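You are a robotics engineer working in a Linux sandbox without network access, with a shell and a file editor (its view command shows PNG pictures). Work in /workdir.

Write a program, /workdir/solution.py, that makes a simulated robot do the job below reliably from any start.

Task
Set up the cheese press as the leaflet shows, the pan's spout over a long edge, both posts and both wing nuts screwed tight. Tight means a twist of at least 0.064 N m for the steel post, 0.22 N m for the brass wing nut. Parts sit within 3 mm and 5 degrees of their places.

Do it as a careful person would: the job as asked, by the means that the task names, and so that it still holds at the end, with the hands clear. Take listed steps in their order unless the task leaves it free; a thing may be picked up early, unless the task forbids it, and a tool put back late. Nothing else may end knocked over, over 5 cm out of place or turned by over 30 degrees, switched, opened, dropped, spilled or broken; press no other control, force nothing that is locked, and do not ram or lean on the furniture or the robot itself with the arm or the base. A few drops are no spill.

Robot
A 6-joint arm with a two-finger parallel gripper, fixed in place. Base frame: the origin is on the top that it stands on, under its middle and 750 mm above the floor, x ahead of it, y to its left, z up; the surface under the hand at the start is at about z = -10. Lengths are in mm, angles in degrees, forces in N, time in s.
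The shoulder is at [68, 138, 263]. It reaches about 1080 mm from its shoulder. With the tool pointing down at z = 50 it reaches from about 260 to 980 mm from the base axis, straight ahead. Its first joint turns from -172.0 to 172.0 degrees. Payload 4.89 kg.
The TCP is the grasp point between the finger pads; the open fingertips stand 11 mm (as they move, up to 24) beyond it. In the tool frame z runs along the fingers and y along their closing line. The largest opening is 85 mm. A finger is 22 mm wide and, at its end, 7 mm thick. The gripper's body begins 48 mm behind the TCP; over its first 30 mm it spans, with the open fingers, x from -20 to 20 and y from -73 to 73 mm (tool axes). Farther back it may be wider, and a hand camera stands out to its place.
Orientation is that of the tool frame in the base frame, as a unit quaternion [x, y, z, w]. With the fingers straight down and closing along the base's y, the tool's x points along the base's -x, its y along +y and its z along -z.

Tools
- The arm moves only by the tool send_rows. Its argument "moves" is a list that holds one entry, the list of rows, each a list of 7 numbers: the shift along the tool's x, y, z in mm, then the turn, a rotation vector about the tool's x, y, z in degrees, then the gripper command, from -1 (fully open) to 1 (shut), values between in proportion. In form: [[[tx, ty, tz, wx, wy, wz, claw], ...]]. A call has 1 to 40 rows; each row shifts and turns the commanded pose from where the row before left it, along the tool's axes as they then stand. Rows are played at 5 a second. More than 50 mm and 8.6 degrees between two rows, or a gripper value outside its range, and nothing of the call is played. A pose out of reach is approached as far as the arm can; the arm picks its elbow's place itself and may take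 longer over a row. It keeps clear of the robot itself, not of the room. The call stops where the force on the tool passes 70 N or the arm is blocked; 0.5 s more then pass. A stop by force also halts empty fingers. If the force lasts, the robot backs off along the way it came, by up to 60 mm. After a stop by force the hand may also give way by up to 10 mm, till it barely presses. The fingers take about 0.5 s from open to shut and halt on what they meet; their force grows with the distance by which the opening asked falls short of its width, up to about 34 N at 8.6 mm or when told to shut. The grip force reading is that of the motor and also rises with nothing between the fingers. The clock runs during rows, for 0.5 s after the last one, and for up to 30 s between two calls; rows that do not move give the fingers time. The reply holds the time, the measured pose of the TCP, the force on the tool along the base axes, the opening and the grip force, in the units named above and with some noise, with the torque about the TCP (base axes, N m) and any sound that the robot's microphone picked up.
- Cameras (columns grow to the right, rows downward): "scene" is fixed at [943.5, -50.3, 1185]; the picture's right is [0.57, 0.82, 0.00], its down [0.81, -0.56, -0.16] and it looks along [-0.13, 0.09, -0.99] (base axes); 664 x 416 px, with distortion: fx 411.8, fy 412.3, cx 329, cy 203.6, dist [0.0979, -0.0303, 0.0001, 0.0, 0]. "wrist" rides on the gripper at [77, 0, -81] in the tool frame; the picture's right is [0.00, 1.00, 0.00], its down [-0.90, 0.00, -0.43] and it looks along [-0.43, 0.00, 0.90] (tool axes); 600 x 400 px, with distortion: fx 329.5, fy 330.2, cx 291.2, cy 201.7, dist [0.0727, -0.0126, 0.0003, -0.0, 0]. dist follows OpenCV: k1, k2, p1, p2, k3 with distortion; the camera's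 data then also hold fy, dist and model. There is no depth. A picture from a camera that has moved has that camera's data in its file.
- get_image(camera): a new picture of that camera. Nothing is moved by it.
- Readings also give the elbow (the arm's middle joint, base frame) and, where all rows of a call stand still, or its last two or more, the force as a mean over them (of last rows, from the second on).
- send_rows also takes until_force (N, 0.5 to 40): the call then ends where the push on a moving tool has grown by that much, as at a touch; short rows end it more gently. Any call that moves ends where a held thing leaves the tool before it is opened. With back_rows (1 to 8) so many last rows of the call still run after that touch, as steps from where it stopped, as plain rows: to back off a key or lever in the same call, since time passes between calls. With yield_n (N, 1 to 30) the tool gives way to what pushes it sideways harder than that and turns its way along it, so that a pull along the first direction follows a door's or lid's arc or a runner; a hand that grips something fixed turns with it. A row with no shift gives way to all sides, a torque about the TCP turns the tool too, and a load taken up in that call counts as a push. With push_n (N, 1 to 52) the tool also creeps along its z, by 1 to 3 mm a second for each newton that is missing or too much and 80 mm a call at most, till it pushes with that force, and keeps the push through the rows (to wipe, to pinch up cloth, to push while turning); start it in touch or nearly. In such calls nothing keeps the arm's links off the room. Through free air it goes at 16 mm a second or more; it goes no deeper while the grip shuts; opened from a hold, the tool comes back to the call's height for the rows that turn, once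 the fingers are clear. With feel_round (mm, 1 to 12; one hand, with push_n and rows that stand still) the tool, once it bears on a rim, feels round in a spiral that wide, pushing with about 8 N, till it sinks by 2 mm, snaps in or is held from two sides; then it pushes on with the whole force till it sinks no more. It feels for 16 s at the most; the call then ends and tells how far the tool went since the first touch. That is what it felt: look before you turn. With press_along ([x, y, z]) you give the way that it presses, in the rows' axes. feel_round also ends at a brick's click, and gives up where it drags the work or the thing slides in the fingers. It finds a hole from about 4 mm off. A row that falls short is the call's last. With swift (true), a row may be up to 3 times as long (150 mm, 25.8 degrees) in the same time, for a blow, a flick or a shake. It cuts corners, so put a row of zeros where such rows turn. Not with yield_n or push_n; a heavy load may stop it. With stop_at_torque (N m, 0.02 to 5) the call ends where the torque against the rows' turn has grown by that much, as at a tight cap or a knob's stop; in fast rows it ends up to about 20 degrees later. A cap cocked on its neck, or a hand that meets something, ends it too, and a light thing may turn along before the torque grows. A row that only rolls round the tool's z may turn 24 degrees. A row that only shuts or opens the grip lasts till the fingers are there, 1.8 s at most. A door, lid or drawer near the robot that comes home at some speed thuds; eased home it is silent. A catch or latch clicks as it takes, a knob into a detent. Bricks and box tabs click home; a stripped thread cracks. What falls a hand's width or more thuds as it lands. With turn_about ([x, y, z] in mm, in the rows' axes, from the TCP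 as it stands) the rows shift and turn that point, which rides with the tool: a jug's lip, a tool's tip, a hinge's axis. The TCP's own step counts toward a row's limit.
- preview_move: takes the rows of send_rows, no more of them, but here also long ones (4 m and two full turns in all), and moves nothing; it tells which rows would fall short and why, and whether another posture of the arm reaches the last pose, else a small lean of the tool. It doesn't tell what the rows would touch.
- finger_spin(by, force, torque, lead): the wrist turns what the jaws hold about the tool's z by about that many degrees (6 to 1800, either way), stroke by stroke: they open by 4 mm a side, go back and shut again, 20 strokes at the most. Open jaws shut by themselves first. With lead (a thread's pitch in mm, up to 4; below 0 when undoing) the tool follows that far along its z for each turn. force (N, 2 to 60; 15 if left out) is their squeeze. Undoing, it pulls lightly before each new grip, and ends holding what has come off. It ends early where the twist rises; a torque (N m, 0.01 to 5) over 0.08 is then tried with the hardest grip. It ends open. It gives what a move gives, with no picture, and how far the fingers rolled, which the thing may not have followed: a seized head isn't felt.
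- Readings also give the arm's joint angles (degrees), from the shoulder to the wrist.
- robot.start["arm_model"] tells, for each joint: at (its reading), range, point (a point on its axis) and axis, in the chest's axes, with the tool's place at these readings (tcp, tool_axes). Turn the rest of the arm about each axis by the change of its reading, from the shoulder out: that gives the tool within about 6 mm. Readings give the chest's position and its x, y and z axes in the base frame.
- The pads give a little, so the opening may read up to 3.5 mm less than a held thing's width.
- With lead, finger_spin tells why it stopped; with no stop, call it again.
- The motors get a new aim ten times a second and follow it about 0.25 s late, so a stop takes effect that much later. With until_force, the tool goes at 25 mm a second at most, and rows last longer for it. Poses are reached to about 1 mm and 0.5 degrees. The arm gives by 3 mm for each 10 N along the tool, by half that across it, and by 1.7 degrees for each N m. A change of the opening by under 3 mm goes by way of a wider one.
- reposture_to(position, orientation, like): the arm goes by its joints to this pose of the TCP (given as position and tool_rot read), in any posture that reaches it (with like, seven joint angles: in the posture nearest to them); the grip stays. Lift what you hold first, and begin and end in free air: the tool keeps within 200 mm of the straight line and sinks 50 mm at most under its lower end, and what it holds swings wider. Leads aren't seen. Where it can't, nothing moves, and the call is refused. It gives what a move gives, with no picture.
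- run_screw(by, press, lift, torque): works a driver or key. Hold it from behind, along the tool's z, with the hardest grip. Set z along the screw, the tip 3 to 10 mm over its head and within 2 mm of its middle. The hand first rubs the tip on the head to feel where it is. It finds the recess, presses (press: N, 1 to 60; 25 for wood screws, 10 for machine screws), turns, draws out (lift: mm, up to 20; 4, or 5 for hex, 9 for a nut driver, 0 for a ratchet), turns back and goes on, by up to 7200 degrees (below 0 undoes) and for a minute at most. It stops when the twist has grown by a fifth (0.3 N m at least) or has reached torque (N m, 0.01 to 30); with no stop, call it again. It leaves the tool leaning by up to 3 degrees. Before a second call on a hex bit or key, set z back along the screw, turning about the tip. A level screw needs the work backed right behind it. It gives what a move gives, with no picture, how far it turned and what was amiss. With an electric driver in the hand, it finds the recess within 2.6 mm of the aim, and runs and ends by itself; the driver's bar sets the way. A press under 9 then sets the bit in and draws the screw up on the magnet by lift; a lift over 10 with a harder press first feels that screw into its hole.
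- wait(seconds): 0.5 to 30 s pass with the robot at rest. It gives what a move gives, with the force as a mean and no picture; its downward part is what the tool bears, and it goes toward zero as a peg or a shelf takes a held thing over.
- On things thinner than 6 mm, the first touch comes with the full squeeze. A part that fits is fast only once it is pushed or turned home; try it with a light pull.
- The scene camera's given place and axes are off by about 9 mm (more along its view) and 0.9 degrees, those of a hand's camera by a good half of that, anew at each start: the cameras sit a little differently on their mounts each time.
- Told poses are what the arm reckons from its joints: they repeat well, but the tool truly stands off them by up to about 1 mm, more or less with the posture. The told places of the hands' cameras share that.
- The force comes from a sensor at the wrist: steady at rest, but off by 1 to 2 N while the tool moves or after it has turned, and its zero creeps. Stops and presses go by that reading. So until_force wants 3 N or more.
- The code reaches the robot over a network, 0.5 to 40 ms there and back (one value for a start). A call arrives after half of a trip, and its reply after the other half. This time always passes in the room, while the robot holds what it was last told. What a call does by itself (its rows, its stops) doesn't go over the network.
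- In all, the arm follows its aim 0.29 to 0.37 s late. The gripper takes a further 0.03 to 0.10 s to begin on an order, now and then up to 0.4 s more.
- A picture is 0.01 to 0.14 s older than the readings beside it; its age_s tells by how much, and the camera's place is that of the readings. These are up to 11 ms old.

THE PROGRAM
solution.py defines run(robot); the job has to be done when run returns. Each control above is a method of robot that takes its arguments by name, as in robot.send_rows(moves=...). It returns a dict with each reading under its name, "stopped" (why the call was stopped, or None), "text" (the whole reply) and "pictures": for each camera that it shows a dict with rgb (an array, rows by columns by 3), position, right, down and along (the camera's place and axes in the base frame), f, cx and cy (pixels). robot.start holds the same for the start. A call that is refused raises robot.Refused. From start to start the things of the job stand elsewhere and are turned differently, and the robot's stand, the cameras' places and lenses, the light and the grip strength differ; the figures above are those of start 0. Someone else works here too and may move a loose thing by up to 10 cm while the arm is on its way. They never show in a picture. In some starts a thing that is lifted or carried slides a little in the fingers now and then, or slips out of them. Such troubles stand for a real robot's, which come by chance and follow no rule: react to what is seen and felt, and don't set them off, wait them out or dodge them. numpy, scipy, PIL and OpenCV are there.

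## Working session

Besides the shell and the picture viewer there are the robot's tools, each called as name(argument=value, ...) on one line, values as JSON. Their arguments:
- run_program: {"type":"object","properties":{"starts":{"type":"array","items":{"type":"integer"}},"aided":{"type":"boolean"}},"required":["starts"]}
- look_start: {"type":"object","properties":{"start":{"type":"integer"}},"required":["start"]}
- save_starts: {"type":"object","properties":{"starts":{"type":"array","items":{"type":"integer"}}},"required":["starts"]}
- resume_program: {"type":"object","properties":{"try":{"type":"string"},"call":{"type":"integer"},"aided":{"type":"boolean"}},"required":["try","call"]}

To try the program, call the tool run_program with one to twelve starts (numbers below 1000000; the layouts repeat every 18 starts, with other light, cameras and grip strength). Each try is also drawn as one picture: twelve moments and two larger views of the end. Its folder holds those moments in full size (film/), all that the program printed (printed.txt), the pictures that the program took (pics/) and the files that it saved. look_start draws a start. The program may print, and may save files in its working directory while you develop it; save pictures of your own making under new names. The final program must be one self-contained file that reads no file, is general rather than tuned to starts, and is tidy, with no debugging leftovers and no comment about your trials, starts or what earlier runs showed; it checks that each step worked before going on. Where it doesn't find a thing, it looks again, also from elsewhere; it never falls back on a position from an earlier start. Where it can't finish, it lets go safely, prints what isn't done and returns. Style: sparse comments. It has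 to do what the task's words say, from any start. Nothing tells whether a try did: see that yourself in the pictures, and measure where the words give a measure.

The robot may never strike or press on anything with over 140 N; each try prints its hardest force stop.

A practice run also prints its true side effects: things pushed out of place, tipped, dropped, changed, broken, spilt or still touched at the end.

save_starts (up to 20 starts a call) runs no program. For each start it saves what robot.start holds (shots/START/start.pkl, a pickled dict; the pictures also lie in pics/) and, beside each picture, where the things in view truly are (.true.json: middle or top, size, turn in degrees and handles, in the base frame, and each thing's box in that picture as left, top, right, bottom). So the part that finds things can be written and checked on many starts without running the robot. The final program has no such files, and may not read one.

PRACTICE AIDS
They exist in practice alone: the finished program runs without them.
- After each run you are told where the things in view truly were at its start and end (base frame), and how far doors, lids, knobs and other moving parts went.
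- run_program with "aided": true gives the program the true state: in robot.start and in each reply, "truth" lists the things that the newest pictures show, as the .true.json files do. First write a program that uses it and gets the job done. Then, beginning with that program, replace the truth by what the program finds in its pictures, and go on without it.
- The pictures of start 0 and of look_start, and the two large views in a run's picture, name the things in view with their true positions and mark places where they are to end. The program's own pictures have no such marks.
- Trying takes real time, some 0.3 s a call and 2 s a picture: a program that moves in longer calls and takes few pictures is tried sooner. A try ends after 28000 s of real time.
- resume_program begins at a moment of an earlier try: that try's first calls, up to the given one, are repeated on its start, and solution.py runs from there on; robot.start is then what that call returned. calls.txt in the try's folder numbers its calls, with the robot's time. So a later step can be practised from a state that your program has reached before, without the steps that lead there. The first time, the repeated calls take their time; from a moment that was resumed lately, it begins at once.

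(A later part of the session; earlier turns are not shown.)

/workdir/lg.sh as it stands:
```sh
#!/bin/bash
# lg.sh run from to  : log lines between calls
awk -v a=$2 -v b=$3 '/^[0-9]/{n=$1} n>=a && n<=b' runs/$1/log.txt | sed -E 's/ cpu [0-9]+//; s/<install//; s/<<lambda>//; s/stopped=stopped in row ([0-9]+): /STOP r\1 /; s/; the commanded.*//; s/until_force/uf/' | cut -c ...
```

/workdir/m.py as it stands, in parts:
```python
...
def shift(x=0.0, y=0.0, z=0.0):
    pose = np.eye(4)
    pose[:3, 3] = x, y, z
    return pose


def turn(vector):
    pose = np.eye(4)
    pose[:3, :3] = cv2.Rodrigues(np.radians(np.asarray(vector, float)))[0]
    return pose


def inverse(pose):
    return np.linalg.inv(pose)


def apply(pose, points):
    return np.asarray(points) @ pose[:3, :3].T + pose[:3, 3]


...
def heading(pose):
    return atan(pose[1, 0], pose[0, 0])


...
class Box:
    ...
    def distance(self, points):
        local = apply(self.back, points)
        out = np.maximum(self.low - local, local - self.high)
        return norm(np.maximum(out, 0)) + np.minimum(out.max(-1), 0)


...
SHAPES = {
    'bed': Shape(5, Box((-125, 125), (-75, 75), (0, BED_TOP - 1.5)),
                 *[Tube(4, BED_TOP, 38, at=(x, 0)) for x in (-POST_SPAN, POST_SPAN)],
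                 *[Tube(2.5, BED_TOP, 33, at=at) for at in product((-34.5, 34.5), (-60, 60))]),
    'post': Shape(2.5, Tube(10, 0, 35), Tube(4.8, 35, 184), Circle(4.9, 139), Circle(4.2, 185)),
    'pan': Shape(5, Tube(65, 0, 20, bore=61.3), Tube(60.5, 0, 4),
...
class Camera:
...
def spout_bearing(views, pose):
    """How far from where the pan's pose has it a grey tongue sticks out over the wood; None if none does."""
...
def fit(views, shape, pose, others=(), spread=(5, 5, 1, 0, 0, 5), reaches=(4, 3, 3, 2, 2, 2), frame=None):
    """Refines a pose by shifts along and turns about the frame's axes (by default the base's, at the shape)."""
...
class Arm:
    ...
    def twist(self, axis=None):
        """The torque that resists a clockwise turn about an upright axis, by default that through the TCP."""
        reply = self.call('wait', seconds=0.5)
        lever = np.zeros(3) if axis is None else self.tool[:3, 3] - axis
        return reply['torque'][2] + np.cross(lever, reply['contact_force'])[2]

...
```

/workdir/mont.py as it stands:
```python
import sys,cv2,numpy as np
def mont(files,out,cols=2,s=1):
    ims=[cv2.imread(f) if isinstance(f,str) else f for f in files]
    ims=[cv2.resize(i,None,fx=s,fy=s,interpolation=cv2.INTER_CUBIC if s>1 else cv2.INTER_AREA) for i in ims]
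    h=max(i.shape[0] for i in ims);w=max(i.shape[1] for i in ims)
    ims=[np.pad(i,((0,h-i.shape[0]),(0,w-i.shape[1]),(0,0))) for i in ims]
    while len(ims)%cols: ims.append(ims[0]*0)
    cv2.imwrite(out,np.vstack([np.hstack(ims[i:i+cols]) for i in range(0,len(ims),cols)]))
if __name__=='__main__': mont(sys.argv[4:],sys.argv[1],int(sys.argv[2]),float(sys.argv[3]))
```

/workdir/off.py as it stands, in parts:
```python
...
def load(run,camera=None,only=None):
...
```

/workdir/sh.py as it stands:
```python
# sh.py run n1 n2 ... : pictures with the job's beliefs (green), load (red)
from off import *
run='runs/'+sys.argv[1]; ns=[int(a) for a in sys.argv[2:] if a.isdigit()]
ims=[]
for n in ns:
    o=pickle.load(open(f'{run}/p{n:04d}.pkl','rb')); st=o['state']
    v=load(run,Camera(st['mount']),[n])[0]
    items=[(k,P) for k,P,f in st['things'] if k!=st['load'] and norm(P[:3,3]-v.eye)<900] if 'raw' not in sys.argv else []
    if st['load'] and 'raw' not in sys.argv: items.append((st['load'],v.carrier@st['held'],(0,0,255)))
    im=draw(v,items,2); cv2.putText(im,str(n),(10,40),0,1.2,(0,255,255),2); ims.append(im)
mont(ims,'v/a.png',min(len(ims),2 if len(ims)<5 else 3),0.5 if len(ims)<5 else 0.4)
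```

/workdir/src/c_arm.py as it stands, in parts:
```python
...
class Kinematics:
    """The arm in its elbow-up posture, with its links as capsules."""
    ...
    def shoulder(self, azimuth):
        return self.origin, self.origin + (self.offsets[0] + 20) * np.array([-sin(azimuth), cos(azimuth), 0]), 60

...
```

```bash
cd /workdir && ./lg.sh 015_start27 80 140 150 | grep -v "##" | sed -E 's/ seconds=0.5//; s/<screw_post//' ; ./lg.sh 015_start2 56 88 150 | grep -v "##" | sed -E 's/ seconds=0.5//; s/<screw_post//'
```

```text
80 271.7 roll [568.2 10.2 197.8] F [-0.9 -4.9 3.6] tz 0.15 o 22.0 j6 -168.4 
81 272.7 grip<take [568.1 9.9 197.9] F [-1.52 -6.27 3.92] tz 0.14 o 9.5 j6 -168.4 
82 276.7 roll [567.9 10.1 196.7] F [-0.5 2.0 0.2] tz -0.07 o 9.2 j6 168.3 
83 277.8 grip [567.9 10.5 195.9] F [0.39 2.54 -1.89] tz -0.1 o 21.5 j6 168.3 
84 280.0 roll [568.0 10.6 195.9] F [0.1 -1.0 0.4] tz 0.0 o 21.5 j6 -6.7 
85 281.0 grip<take [568.0 10.3 196.0] F [-0.25 -1.9 0.72] tz 0.04 o 9.2 j6 -6.7 
86 283.0 roll [567.7 10.5 195.6] F [-2.5 2.4 -1.1] tz -0.01 o 9.5 j6 118.3 
87 284.0 grip [568.6 10.0 195.5] F [0.0 2.33 -2.13] tz -0.09 o 22.0 j6 118.4 
88 284.9 roll [568.6 10.0 195.5] F [0.9 2.2 -1.9] tz -0.08 o 22.0 j6 99.7 
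89 285.7 roll<idle_twist<holds_twist [568.6 10.0 195.5] F [0.4 2.2 -2.3] tz -0.08 o 22.0 j6 100.2 
90 286.8 twist<idle_twist<holds_twist [568.6 10.0 195.5] F [0.65 2.04 -1.97] tz -0.07 o 22.0 j6 100.2 
91 287.8 twist<idle_twist<holds_twist [568.6 10.0 195.5] F [0.68 1.94 -2.06] tz -0.08 o 22.0 j6 100.2 
92 288.8 grip<holds_twist [568.0 10.1 195.3] F [-1.3 2.47 -1.97] tz -0.08 o 9.5 j6 100.2 
93 289.6 holds_twist [568.0 10.2 195.3] F [0.3 2.5 -2.1] tz -0.06 o 9.5 j6 102.9 
94 290.6 twist<holds_twist [568.0 10.2 195.3] F [0.45 2.64 -2.07] tz -0.08 o 9.5 j6 102.9 
95 291.4 holds_twist [568.0 10.3 195.3] F [0.9 2.4 -2.6] tz -0.05 o 9.5 j6 105.1 
96 292.4 twist<holds_twist [568.0 10.3 195.3] F [0.77 2.31 -2.28] tz -0.07 o 9.5 j6 105.2 
97 293.2 holds_twist [568.1 10.3 195.3] F [1.3 2.4 -2.0] tz -0.05 o 9.2 j6 107.7 
98 294.2 twist<holds_twist [568.1 10.3 195.3] F [1.18 2.42 -2.18] tz -0.07 o 9.2 j6 107.7 
99 295.1 holds_twist [568.1 10.3 195.3] F [0.8 2.4 -1.8] tz -0.03 o 9.2 j6 110.3 
100 296.1 twist<holds_twist [568.1 10.3 195.3] F [0.87 2.41 -2.08] tz -0.04 o 9.2 j6 110.3 
101 296.9 holds_twist [568.1 10.4 195.3] F [0.9 2.2 -2.4] tz -0.02 o 9.2 j6 112.9 
102 297.9 twist<holds_twist [568.1 10.4 195.3] F [0.79 2.42 -2.14] tz -0.02 o 9.2 j6 112.9 
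103 298.7 holds_twist [568.2 10.4 195.3] F [1.0 2.4 -2.1] tz 0.01 o 9.5 j6 115.4 
104 299.7 twist<holds_twist [568.2 10.4 195.3] F [0.97 2.46 -2.24] tz -0.02 o 9.5 j6 115.4 
105 300.5 holds_twist [568.3 10.5 195.3] F [1.0 2.6 -2.4] tz 0.0 o 9.5 j6 117.8 
106 301.5 twist<holds_twist [568.3 10.5 195.3] F [0.92 2.88 -2.43] tz -0.02 o 9.5 j6 117.8 
107 302.3 holds_twist [568.4 10.5 195.3] F [1.3 2.7 -2.2] tz 0.0 o 9.5 j6 120.3 
108 303.4 twist<holds_twist [568.4 10.5 195.3] F [1.32 2.55 -2.25] tz -0.03 o 9.5 j6 120.3 
109 304.2 holds_twist [568.5 10.5 195.3] F [1.2 2.5 -2.3] tz -0.04 o 9.5 j6 122.7 
110 305.2 twist<holds_twist [568.5 10.5 195.3] F [1.17 2.8 -2.35] tz -0.07 o 9.5 j6 122.7 
111 306.0 holds_twist [568.5 10.5 195.3] F [1.5 2.6 -2.4] tz -0.01 o 9.5 j6 125.3 
112 307.0 twist<holds_twist [568.5 10.5 195.3] F [1.4 2.47 -2.26] tz -0.03 o 9.5 j6 125.4 
113 307.8 holds_twist [568.7 10.5 195.3] F [1.2 2.8 -2.5] tz -0.05 o 9.5 j6 127.9 
114 308.8 twist<holds_twist [568.7 10.5 195.3] F [1.15 2.7 -2.33] tz -0.07 o 9.5 j6 127.9 
115 309.6 holds_twist [568.8 10.5 195.3] F [1.2 2.9 -2.2] tz -0.04 o 9.5 j6 130.5 
116 310.6 twist<holds_twist [568.8 10.5 195.3] F [1.02 2.72 -2.44] tz -0.06 o 9.5 j6 130.5 
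117 311.7 grip<holds_twist [568.1 9.9 195.2] F [0.77 2.76 -2.47] tz -0.09 o 22.0 j6 130.4 
118 313.7 follow<withdraw [567.9 10.5 260.2] F [0.7 2.9 -2.9] tz -0.11 o 22.0 j6 130.5 
119 314.9 grip<inspect [568.0 10.5 260.3] F [0.95 2.82 -2.68] tz -0.1 o 85.2 j6 130.5 
120 317.8 follow<go<look [568.0 52.5 317.9] F [0.7 1.7 -2.0] tz -0.09 o 85.2 j6 83.1 
121 PIC wrist look<inspect
122 321.9 follow<go<look [525.5 9.1 317.1] F [-0.2 -0.5 0.0] tz 0.02 o 85.2 j6 -16.4 
123 PIC wrist look<inspect
124 323.8 grip<pick [525.5 9.2 317.1] F [-0.06 -0.8 0.06] tz 0.02 o 30.5 j6 -16.4 
125 328.0 follow<go<look [829.5 451.8 282.0] F [-0.2 -0.3 0.1] tz -0.02 o 30.5 j6 38.5 
126 PIC wrist look<pick
127 331.0 follow<go<pick [883.6 425.6 238.8] F [-1.1 -1.6 1.6] tz 0.08 o 30.5 j6 -11.2 
128 PIC wrist pick
129 333.9 probe<pick uf=7 [893.8 431.2 191.1] F [0.0 -0.1 0.0] tz 0.02 o 30.5 j6 -11.1 
130 335.2 probe<pick uf=7 [895.1 432.8 185.8] F [0.1 -0.2 0.2] tz 0.0 o 30.5 j6 -11.5 
131 336.2 grip<take<pick [895.1 432.8 186.0] F [0.27 -0.23 0.56] tz -0.01 o 9.2 j6 -11.5 
132 338.0 follow<pick [895.1 432.9 215.8] F [-0.2 -0.1 -2.0] tz -0.03 o 9.2 j6 -11.5 
133 343.6 follow<go<place [695.5 150.6 246.2] F [0.7 2.2 -3.6] tz -0.16 o 9.2 j6 47.7 
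134 PIC wrist sight<place
135 346.8 probe<place uf=5 [695.7 150.4 225.7] F [0.1 0.1 -1.8] tz 0.0 o 9.2 j6 47.6 
136 347.8 probe<lower<enter uf=4 [696.7 151.1 222.9] F [-0.6 0.0 -2.0] tz 0.02 o 9.2 j6 47.6 
137 348.8 probe<lower<enter uf=4 [696.9 149.1 219.8] F [0.1 -0.1 -1.8] tz 0.01 o 9.2 j6 47.4 
138 349.8 probe<lower<enter uf=4 [694.8 149.7 217.5] F [0.7 0.0 -1.6] tz 0.0 o 9.2 j6 47.4 
139 352.0 probe<lower<enter uf=3 [696.9 149.3 210.4] F [-0.1 -0.2 -1.6] tz -0.01 o 9.2 j6 47.4 
140 353.3 probe<lower<enter uf=4 [696.1 149.6 208.1] F [0.2 -0.8 -3.0] tz 0.01 o 9.2 j6 47.4 STOP r4 the force on the tool changed by as much as was a
56 161.0 roll [734.5 -145.0 186.0] F [-0.6 -0.1 0.2] tz -0.01 o 22.9 j6 -7.7 
57 162.0 grip<take [734.5 -145.0 186.1] F [-0.15 0.07 0.03] tz 0.01 o 9.7 j6 -7.8 
58 164.0 roll [734.0 -144.5 185.6] F [-3.5 8.1 -0.2] tz 0.16 o 9.7 j6 117.9 
59 165.5 grip [733.9 -144.5 185.5] F [-0.82 8.05 -3.18] tz 0.04 o 22.9 j6 117.9 
60 166.3 roll [734.2 -145.3 185.5] F [-0.5 7.9 -2.8] tz 0.04 o 22.9 j6 100.0 
61 167.1 roll<idle_twist<holds_twist [734.2 -145.3 185.5] F [-0.4 8.2 -2.8] tz 0.04 o 22.9 j6 100.1 
62 168.1 twist<idle_twist<holds_twist [734.2 -145.3 185.5] F [-0.5 7.96 -3.07] tz 0.05 o 22.9 j6 100.1 
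63 169.2 twist<idle_twist<holds_twist [734.2 -145.3 185.5] F [-0.56 7.9 -3.02] tz 0.06 o 22.9 j6 100.1 
64 170.2 grip<holds_twist [733.7 -145.0 185.5] F [-2.09 8.7 -2.85] tz 0.07 o 9.7 j6 100.6 
65 171.0 holds_twist [733.6 -145.0 185.5] F [-2.1 7.7 -3.5] tz 0.07 o 9.7 j6 102.8 
66 172.0 twist<holds_twist [733.6 -145.0 185.5] F [-1.55 7.68 -3.11] tz 0.07 o 9.7 j6 102.8 
67 172.8 holds_twist [733.9 -144.8 185.5] F [-3.4 7.9 -2.4] tz 0.08 o 9.7 j6 105.6 
68 173.8 twist<holds_twist [733.9 -144.8 185.5] F [-3.12 7.55 -2.64] tz 0.07 o 9.7 j6 105.6 
69 174.7 holds_twist [733.8 -145.0 185.5] F [-2.6 10.4 -3.0] tz 0.09 o 9.2 j6 107.7 
70 175.7 twist<holds_twist [733.8 -145.0 185.5] F [-2.62 10.32 -2.91] tz 0.08 o 9.2 j6 107.7 
71 176.7 grip<holds_twist [733.8 -144.9 185.5] F [-0.86 8.4 -2.91] tz 0.04 o 21.6 j6 107.9 
72 177.8 grip<wrench_foot [733.8 -144.9 185.5] F [-0.53 8.11 -2.78] tz 0.04 o 39.6 j6 107.9 
73 179.8 follow<withdraw<wrench_foot [734.1 -144.9 248.9] F [-0.8 7.8 -3.5] tz 0.04 o 39.6 j6 107.9 
74 184.3 follow<go<wrench_foot [729.6 -139.9 245.7] F [0.2 1.5 -0.4] tz -0.09 o 39.6 j6 22.9 
75 192.9 probe<wrench_foot uf=7 [729.9 -140.7 49.6] F [0.1 0.4 0.5] tz -0.03 o 39.6 j6 22.2 
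76 193.8 probe<wrench_foot uf=7 [729.6 -140.6 44.9] F [0.5 -0.3 -0.4] tz -0.02 o 39.6 j6 22.2 
77 194.6 probe<settle<wrench_foot uf=8 [729.2 -139.7 44.6] F [-0.2 0.3 -0.2] tz -0.01 o 39.6 j6 22.3 
78 195.5 roll<idle_twist<holds_twist [729.3 -139.6 44.5] F [0.1 0.4 -0.5] tz -0.03 o 39.6 j6 22.8 
79 196.5 twist<idle_twist<holds_twist [729.3 -139.6 44.6] F [-0.29 0.38 -0.51] tz -0.01 o 39.6 j6 22.8 
80 197.5 twist<idle_twist<holds_twist [729.3 -139.6 44.6] F [-0.41 0.31 -0.51] tz 0.01 o 39.6 j6 22.8 
81 198.5 grip<holds_twist<wrench_foot [728.9 -139.9 44.9] F [-0.66 0.02 -0.1] tz -0.03 o 19.6 j6 23.0 
82 199.3 holds_twist<wrench_foot [729.2 -139.8 44.8] F [-0.3 0.1 -0.3] tz 0.33 o 19.6 j6 25.1 
83 200.3 twist<holds_twist<wrench_foot [729.2 -139.8 44.8] F [0.03 -0.12 -0.47] tz 0.33 o 19.6 j6 25.2 
84 201.2 holds_twist<wrench_foot [729.7 -139.9 44.8] F [0.9 -1.3 0.2] tz 0.27 o 19.6 j6 27.9 
85 202.2 twist<holds_twist<wrench_foot [729.7 -139.9 44.8] F [0.78 -1.28 -0.08] tz 0.24 o 19.6 j6 27.9 
86 203.2 grip<holds_twist<wrench_foot [729.4 -138.8 44.9] F [0.19 0.38 -0.43] tz -0.04 o 40.5 j6 28.7 
87 207.0 follow<withdraw [729.5 -139.1 249.3] F [-0.5 0.5 -1.0] tz -0.01 o 40.5 j6 28.6 
88 208.3 grip<inspect [729.5 -139.1 249.3] F [-0.27 0.83 -1.15] tz -0.07 o 84.7 j6 28.6 
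```

```bash
cd /workdir
cat t.py; cat > t4.py <<'E'
from off import *
run='runs/015_start1'
for f in sorted(glob.glob(run+'/p[0-9]*.pkl')):
    o=pickle.load(open(f,'rb'))
    t=[t for t in o['truth'] if 'leaflet' in t['name']]
    b=[P for k,P,_ in o['state']['things'] if k=='leaflet']
    print(f[-8:-4],o['last']['joint angles'][:4],[(x['centre'],x['yaw']) for x in t],[(P[:3,3],heading(P)) for P in b])
o=pickle.load(open(run+'/p0021.pkl','rb')); st=o['state']
v=load(run,Camera(st['mount']),[21])[0]
T=[P for k,P in v.truth if k=='pan'][0]
s=fit([v],SHAPES['pan'],T,spread=(5,5,0,0,0,5)); print(s.score,s.seen,spout_bearing([v],s.pose))
E
python3 t4.py
```

```text
from off import *
import json
LEAF={6:(365,28,93),10:(384,-143,104),11:(311,305,30),12:(363,321,51)}
class R: pass
for s in map(int,sys.argv[1:]):
    r=R(); r.start=pickle.load(open(f'shots/{s}/start.pkl','rb'))
    T=truth(json.load(open(f'shots/{s}/pics/000_scene.true.json'))['things'])
    j=Job(r); j.things=[Thing(k,P) for k,P in T]; j.bed=j.loose('bed')[0]; j.table=j.bed.pose[2,3]
    if s in LEAF: j.things.append(Thing('leaflet',shift(*LEAF[s][:2],j.table)@turn(Z*LEAF[s][2])))
    j.leaflet=j.loose('leaflet')[0]; j.rib_heading=heading(j.loose('bar')[0].pose)
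    t=time.time();g=j.free_place_for_leaflet();print(s,'leaflet',(g-j.leaflet.pose)[:2,3],round(heading(g)-heading(j.leaflet.pose)),round(time.time()-t),end=' ');j.leaflet.pose=g
    for k,p in PARTS.items():
        for side in p.sides:
            try: th,h=j.choose(k,side)
            except Trouble: print(k,'FAIL',end=' ');continue
            tool=th.pose@h; po=j.kinematics.posture(tool); gap=j.kinematics.clearance(tool,PALM,j.cloud(th),j.table+8)
            c,sp=j.best_spin(k,side,inverse(h),j.cloud(th))
            if lean(tool)>1 or gap<24 or c>8: print('%s[l%d b%d r%d g%d c%d]'%(k,round(lean(tool)),po.bend,po.roll,gap,c),end=' ')
            th.pose=j.seat(k,side)@shift(z=-5*(k=='post'))@turn(Z*sp);th.fitted=True;j.fitted[k,side]=th
    print(round(time.time()-t),flush=True)
0002 [-5.3, -6.1, 0.0, 111.4] [([329.0, 294.0, 133.0], 59.0)] []
0003 [-5.3, -6.1, 0.0, 111.4] [([329.0, 294.0, 133.0], 59.0)] []
0005 [-0.5, 21.9, 0.0, 75.4] [([329.0, 294.0, 133.0], 59.0)] []
0007 [22.9, -1.6, 0.0, 77.5] [] []
0009 [3.1, 18.4, 0.0, 86.3] [([329.0, 294.0, 133.0], 59.0)] [(array([329.55, 294.58,  -0.08]), np.float64(59.44952370370573))]
0011 [-9.0, 17.9, 0.0, 85.9] [([329.0, 294.0, 133.0], 59.0)] [(array([329.55, 294.58,  -0.08]), np.float64(59.44952370370573))]
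0013 [-9.4, 2.4, 0.0, 111.0] [([329.0, 294.0, 133.0], 59.0)] [(array([329.55, 294.58,  -0.08]), np.float64(59.44952370370573))]
0015 [8.5, 42.7, 0.0, 49.8] [] [(array([329.55, 294.58,  -0.08]), np.float64(59.44952370370573))]
0017 [15.5, 54.2, 0.0, 28.9] [] [(array([329.55, 294.58,  -0.08]), np.float64(59.44952370370573))]
0019 [13.0, 26.9, 0.0, 75.5] [] [(array([329.55, 294.58,  -0.08]), np.float64(59.44952370370573))]
0021 [-16.0, -15.6, 0.0, 116.2] [] [(array([329.55, 294.58,  -0.08]), np.float64(59.44952370370573))]
0023 [10.0, 13.0, 0.0, 87.1] [([333.0, 292.0, 133.0], 60.0)] [(array([329.55, 294.58,  -0.08]), np.float64(59.44952370370573))]
0025 [-8.6, 33.0, 0.0, 59.2] [] [(array([329.55, 294.58,  -0.08]), np.float64(59.44952370370573))]
0027 [16.1, 61.2, 0.0, 28.9] [] [(array([329.55, 294.58,  -0.08]), np.float64(59.44952370370573))]
0029 [30.3, 45.3, 0.0, 45.1] [] [(array([329.55, 294.58,  -0.08]), np.float64(59.44952370370573))]
0031 [-13.1, -37.9, 0.0, 128.1] [([333.0, 292.0, 133.0], 60.0)] [(array([329.55, 294.58,  -0.08]), np.float64(59.44952370370573))]
0033 [5.3, 49.7, 0.0, 34.8] [] [(array([329.55, 294.58,  -0.08]), np.float64(59.44952370370573))]
0035 [14.3, 55.3, 0.0, 26.5] [] [(array([329.55, 294.58,  -0.08]), np.float64(59.44952370370573))]
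0037 [11.4, 27.3, 0.0, 74.2] [] [(array([329.55, 294.58,  -0.08]), np.float64(59.44952370370573))]
0039 [-16.1, -15.3, 0.0, 115.9] [] [(array([329.55, 294.58,  -0.08]), np.float64(59.44952370370573))]
0041 [9.9, 13.0, 0.0, 87.3] [([333.0, 292.0, 133.0], 60.0)] [(array([329.55, 294.58,  -0.08]), np.float64(59.44952370370573))]
0043 [-8.5, 33.1, 0.0, 58.9] [] [(array([329.55, 294.58,  -0.08]), np.float64(59.44952370370573))]
0045 [16.1, 61.1, 0.0, 29.2] [] [(array([329.55, 294.58,  -0.08]), np.float64(59.44952370370573))]
0047 [30.3, 45.3, 0.0, 45.1] [] [(array([329.55, 294.58,  -0.08]), np.float64(59.44952370370573))]
0049 [-13.2, -37.9, 0.0, 128.2] [([333.0, 292.0, 133.0], 60.0)] [(array([329.55, 294.58,  -0.08]), np.float64(59.44952370370573))]
0.6099843568572675 0.6027777777777777 -2.0
```

```bash
cd /workdir && cat > t4.py <<'E'
from off import *
class R: pass
for run in sorted(glob.glob('runs/015_start*')):
    r=R(); r.start=pickle.load(open(run+'/start.pkl','rb')); k=Kinematics(r.start)
    fs=sorted(glob.glob(run+'/p[0-9]*.pkl')); seq=[]
    for f in fs:
        o=pickle.load(open(f,'rb'))
        for t in o['truth']:
            if 'leaflet' in t['name']:
                c=(*t['centre'][:2],t['yaw'])
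                if not seq or seq[-1][1]!=c: seq.append((f[-8:-4],c))
    print(run,seq)
    if not seq: continue
    c=seq[0][1]; P=shift(c[0],c[1],o['state']['table'])@turn(Z*c[2]); card=SHAPES['leaflet'].solids[0]
    print('   ',k.origin,[(a,round(float(card.distance(apply(inverse(P),k.shoulder(a)[1]))-60))) for a in (-70,-60,-50,-40,-30,-20,-16,-10)])
E
python3 t4.py; ./lg.sh 015_start1 19 23 250 | grep -v scan; python3 - <<'E'
import pickle
o=pickle.load(open('/workdir/runs/015_start1/p0021.pkl','rb')); print(o['last']['text'][:900])
s=pickle.load(open('/workdir/runs/015_start1/start.pkl','rb')); print(s['arm_model']['point'],s['chest position'],s['joint angles'])
E
```

```text
runs/015_start1 [('0002', (329.0, 294.0, 59.0)), ('0023', (333.0, 292.0, 60.0))]
    [ 60.    0.  263.1] [(-70, 26), (-60, 1), (-50, -21), (-40, -35), (-30, -27), (-20, -3), (-16, 8), (-10, 25)]
runs/015_start12 [('0005', (367.0, 321.0, 51.0)), ('0082', (365.0, 323.0, 39.0))]
    [ 60.1   0.2 263.2] [(-70, 69), (-60, 46), (-50, 28), (-40, 16), (-30, 16), (-20, 28), (-16, 36), (-10, 49)]
runs/015_start2 [('0002', (373.0, -7.0, 109.0))]
    [ 59.9   0.1 262.9] [(-70, 18), (-60, 21), (-50, 29), (-40, 41), (-30, 57), (-20, 78), (-16, 88), (-10, 104)]
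runs/015_start21 [('0002', (408.0, -147.0, 105.0))]
    [ 59.9  -0.1 263. ] [(-70, 31), (-60, 48), (-50, 72), (-40, 98), (-30, 126), (-20, 153), (-16, 164), (-10, 180)]
runs/015_start22 [('0014', (358.0, 1.0, 79.0))]
    [ 60.    0.1 262.9] [(-70, 39), (-60, 56), (-50, 75), (-40, 98), (-30, 123), (-20, 150), (-16, 161), (-10, 177)]
runs/015_start23 [('0002', (413.0, -170.0, 104.0))]
    [ 59.9   0.1 262.9] [(-70, 44), (-60, 65), (-50, 90), (-40, 117), (-30, 144), (-20, 171), (-16, 182), (-10, 198)]
runs/015_start26 [('0002', (379.0, 367.0, 52.0))]
    [ 60.   -0.1 262.9] [(-70, 112), (-60, 90), (-50, 72), (-40, 61), (-30, 59), (-20, 66), (-16, 72), (-10, 82)]
runs/015_start27 [('0002', (351.0, 306.0, 55.0)), ('0121', (350.0, 307.0, 32.0))]
    [ 60.    0.  263.1] [(-70, 45), (-60, 21), (-50, 1), (-40, -10), (-30, -6), (-20, 12), (-16, 21), (-10, 36)]
runs/015_start29 []
runs/015_start31 [('0005', (369.0, 291.0, 37.0)), ('0040', (371.0, 294.0, 29.0)), ('0695', (369.0, 294.0, 37.0))]
    [ 59.8   0.2 263.1] [(-70, 80), (-60, 57), (-50, 36), (-40, 21), (-30, 14), (-20, 20), (-16, 26), (-10, 37)]
runs/015_start33 [('0002', (362.0, 329.0, 40.0))]
    [ 59.9   0.1 263. ] [(-70, 106), (-60, 83), (-50, 62), (-40, 46), (-30, 38), (-20, 40), (-16, 44), (-10, 52)]
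runs/015_start7 [('0002', (408.0, 378.0, 33.0))]
    [ 60.2  -0.1 263.1] [(-70, 171), (-60, 149), (-50, 132), (-40, 120), (-30, 115), (-20, 118), (-16, 121), (-10, 129)]
19 PIC wrist look<views_of<hunt
20 81.7 follow<go<look [397.9 -3.1 347.7] F [-0.9 0.9 -0.7] tz 0.02 o 85.2 j6 -44.9 
21 PIC wrist look<views_of<hunt
22 91.4 follow<go<look [551.8 200.8 349.7] F [-2.0 0.8 -0.8] tz 0.05 o 85.2 j6 -19.2 
23 PIC wrist look<views_of<hunt
time_s: 81.7
position: [397.9, -3.1, 347.7]
tool_rot: [-0.256, 0.958, -0.031, -0.125]
contact_force: [-0.9, 0.9, -0.7]
torque: [-0.08, -0.13, 0.02]
opening: 85.2
finger_force: 0.1
joint angles: [-16.0, -15.6, 0.0, 116.2, 90.0, 100.4, -44.9]
elbow: [-48.1, 37.9, 671.8]
joints allow a turn about the tool's z of: [220.0, -130.0]
chest position: [-0.0, -0.0, 263.1]
chest axes: [[1.0, 0.0, 0.0], [0.0, 1.0, 0.0], [0.0, 0.0, 1.0]]
[[60.0, 0.0, 0.0], [72.7, 137.4, 0.0], [72.7, 137.4, 0.0], [43.5, 8.6, 424.7], [392.3, -23.8, 248.8], [404.0, 102.7, 248.8], [503.7, 93.5, 148.9]] [-0.0, -0.0, 263.1] [-5.3, -2.3, 0.0, 119.0, 116.7, 90.0, -5.2]
```

```bash
cd /workdir && python3 - <<'E'
import pickle,glob
o=pickle.load(open('/workdir/runs/015_start21/p0342.pkl','rb'))
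for t in o['truth']:
    if 'spring' in t['name'] or 'nut' in t['name'] or 'board' in t['name']: print(t)
for f in sorted(glob.glob('runs/014_start7/p*.pkl'))[-3:]:
  for t in pickle.load(open(f,'rb'))['truth']:
    if 'post' in t['name']: print(t)
E
python3 sh.py 015_start21 342 344 raw; cp v/a.png v/b.png; python3 sh.py 015_start12 259 261 raw; python3 - <<'E'
import cv2,numpy as np
cv2.imwrite('/workdir/v/a.png',np.vstack([cv2.imread('/workdir/v/b.png'),cv2.imread('/workdir/v/a.png')]))
E
grep -c "grip<wrench_foot" runs/015_start*/log.txt | tr '\n' ' '; grep -h "## enter" runs/015_start*/log.txt | awk '{print $3}' | sort | uniq -c
```

```text
{'name': 'coil spring', 'centre': [729.0, -134.0, 144.0], 'size': [20.0, 20.0, 32.0], 'yaw': 178.0, 'tilt': 3, 'foot_top_z': [128.0, 161.0]}
{'name': 'coil spring', 'centre': [751.0, 147.0, 14.0], 'size': [20.0, 20.0, 32.0], 'yaw': -97.0, 'tilt': 180, 'foot_top_z': [-2.0, 30.0]}
{'name': 'walnut yoke', 'centre': [804.0, 230.0, 12.0], 'size': [230.0, 30.0, 12.0], 'yaw': 90.0, 'tilt': 0, 'foot_top_z': [6.0, 18.0]}
{'name': 'brass wing nut', 'centre': [745.0, 255.0, 9.0], 'size': [45.0, 19.0, 22.0], 'yaw': 90.0, 'tilt': 0, 'foot_top_z': [-2.0, 20.0]}
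{'name': 'brass wing nut', 'centre': [745.0, 340.0, 9.0], 'size': [45.0, 19.0, 22.0], 'yaw': 90.0, 'tilt': 0, 'foot_top_z': [-2.0, 20.0]}
{'name': 'press parts board', 'centre': [773.0, 265.0, 0.0], 'size': [320.0, 240.0, 20.0], 'yaw': 90.0, 'tilt': 0, 'foot_top_z': [-10.0, 10.0]}
{'name': 'steel post', 'centre': [565.0, 17.0, 118.0], 'size': [20.0, 20.0, 185.0], 'yaw': 11.0, 'tilt': 0, 'foot_top_z': [25.0, 210.0]}
{'name': 'steel post', 'centre': [966.0, 514.0, 12.0], 'size': [20.0, 20.0, 185.0], 'yaw': 141.0, 'tilt': 94, 'foot_top_z': [-7.0, 31.0]}
{'name': 'steel post', 'centre': [565.0, 17.0, 118.0], 'size': [20.0, 20.0, 185.0], 'yaw': 11.0, 'tilt': 0, 'foot_top_z': [25.0, 210.0]}
{'name': 'steel post', 'centre': [966.0, 514.0, 12.0], 'size': [20.0, 20.0, 185.0], 'yaw': 141.0, 'tilt': 94, 'foot_top_z': [-7.0, 31.0]}
{'name': 'steel post', 'centre': [565.0, 17.0, 118.0], 'size': [20.0, 20.0, 185.0], 'yaw': 11.0, 'tilt': 0, 'foot_top_z': [25.0, 210.0]}
{'name': 'steel post', 'centre': [966.0, 514.0, 12.0], 'size': [20.0, 20.0, 185.0], 'yaw': 141.0, 'tilt': 94, 'foot_top_z': [-7.0, 31.0]}
runs/015_start1/log.txt:0 runs/015_start12/log.txt:0 runs/015_start2/log.txt:1 runs/015_start21/log.txt:1 runs/015_start22/log.txt:0 runs/015_start23/log.txt:0 runs/015_start26/log.txt:0 runs/015_start27/log.txt:0 runs/015_start29/log.txt:0 runs/015_start31/log.txt:1 runs/015_start33/log.txt:0 runs/015_start7/log.txt:0      41 False
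    151 TrueTraceback (most recent call last):
  File "/workdir/sh.py", line 6, in <module>
    o=pickle.load(open(f'{run}/p{n:04d}.pkl','rb')); st=o['state']
                  ~~~~^^^^^^^^^^^^^^^^^^^^^^^^^^^^
FileNotFoundError: [Errno 2] No such file or directory: 'runs/015_start21/p0344.pkl'
Traceback (most recent call last):
  File "/workdir/sh.py", line 6, in <module>
    o=pickle.load(open(f'{run}/p{n:04d}.pkl','rb')); st=o['state']
                  ~~~~^^^^^^^^^^^^^^^^^^^^^^^^^^^^
FileNotFoundError: [Errno 2] No such file or directory: 'runs/015_start12/p0261.pkl'
```

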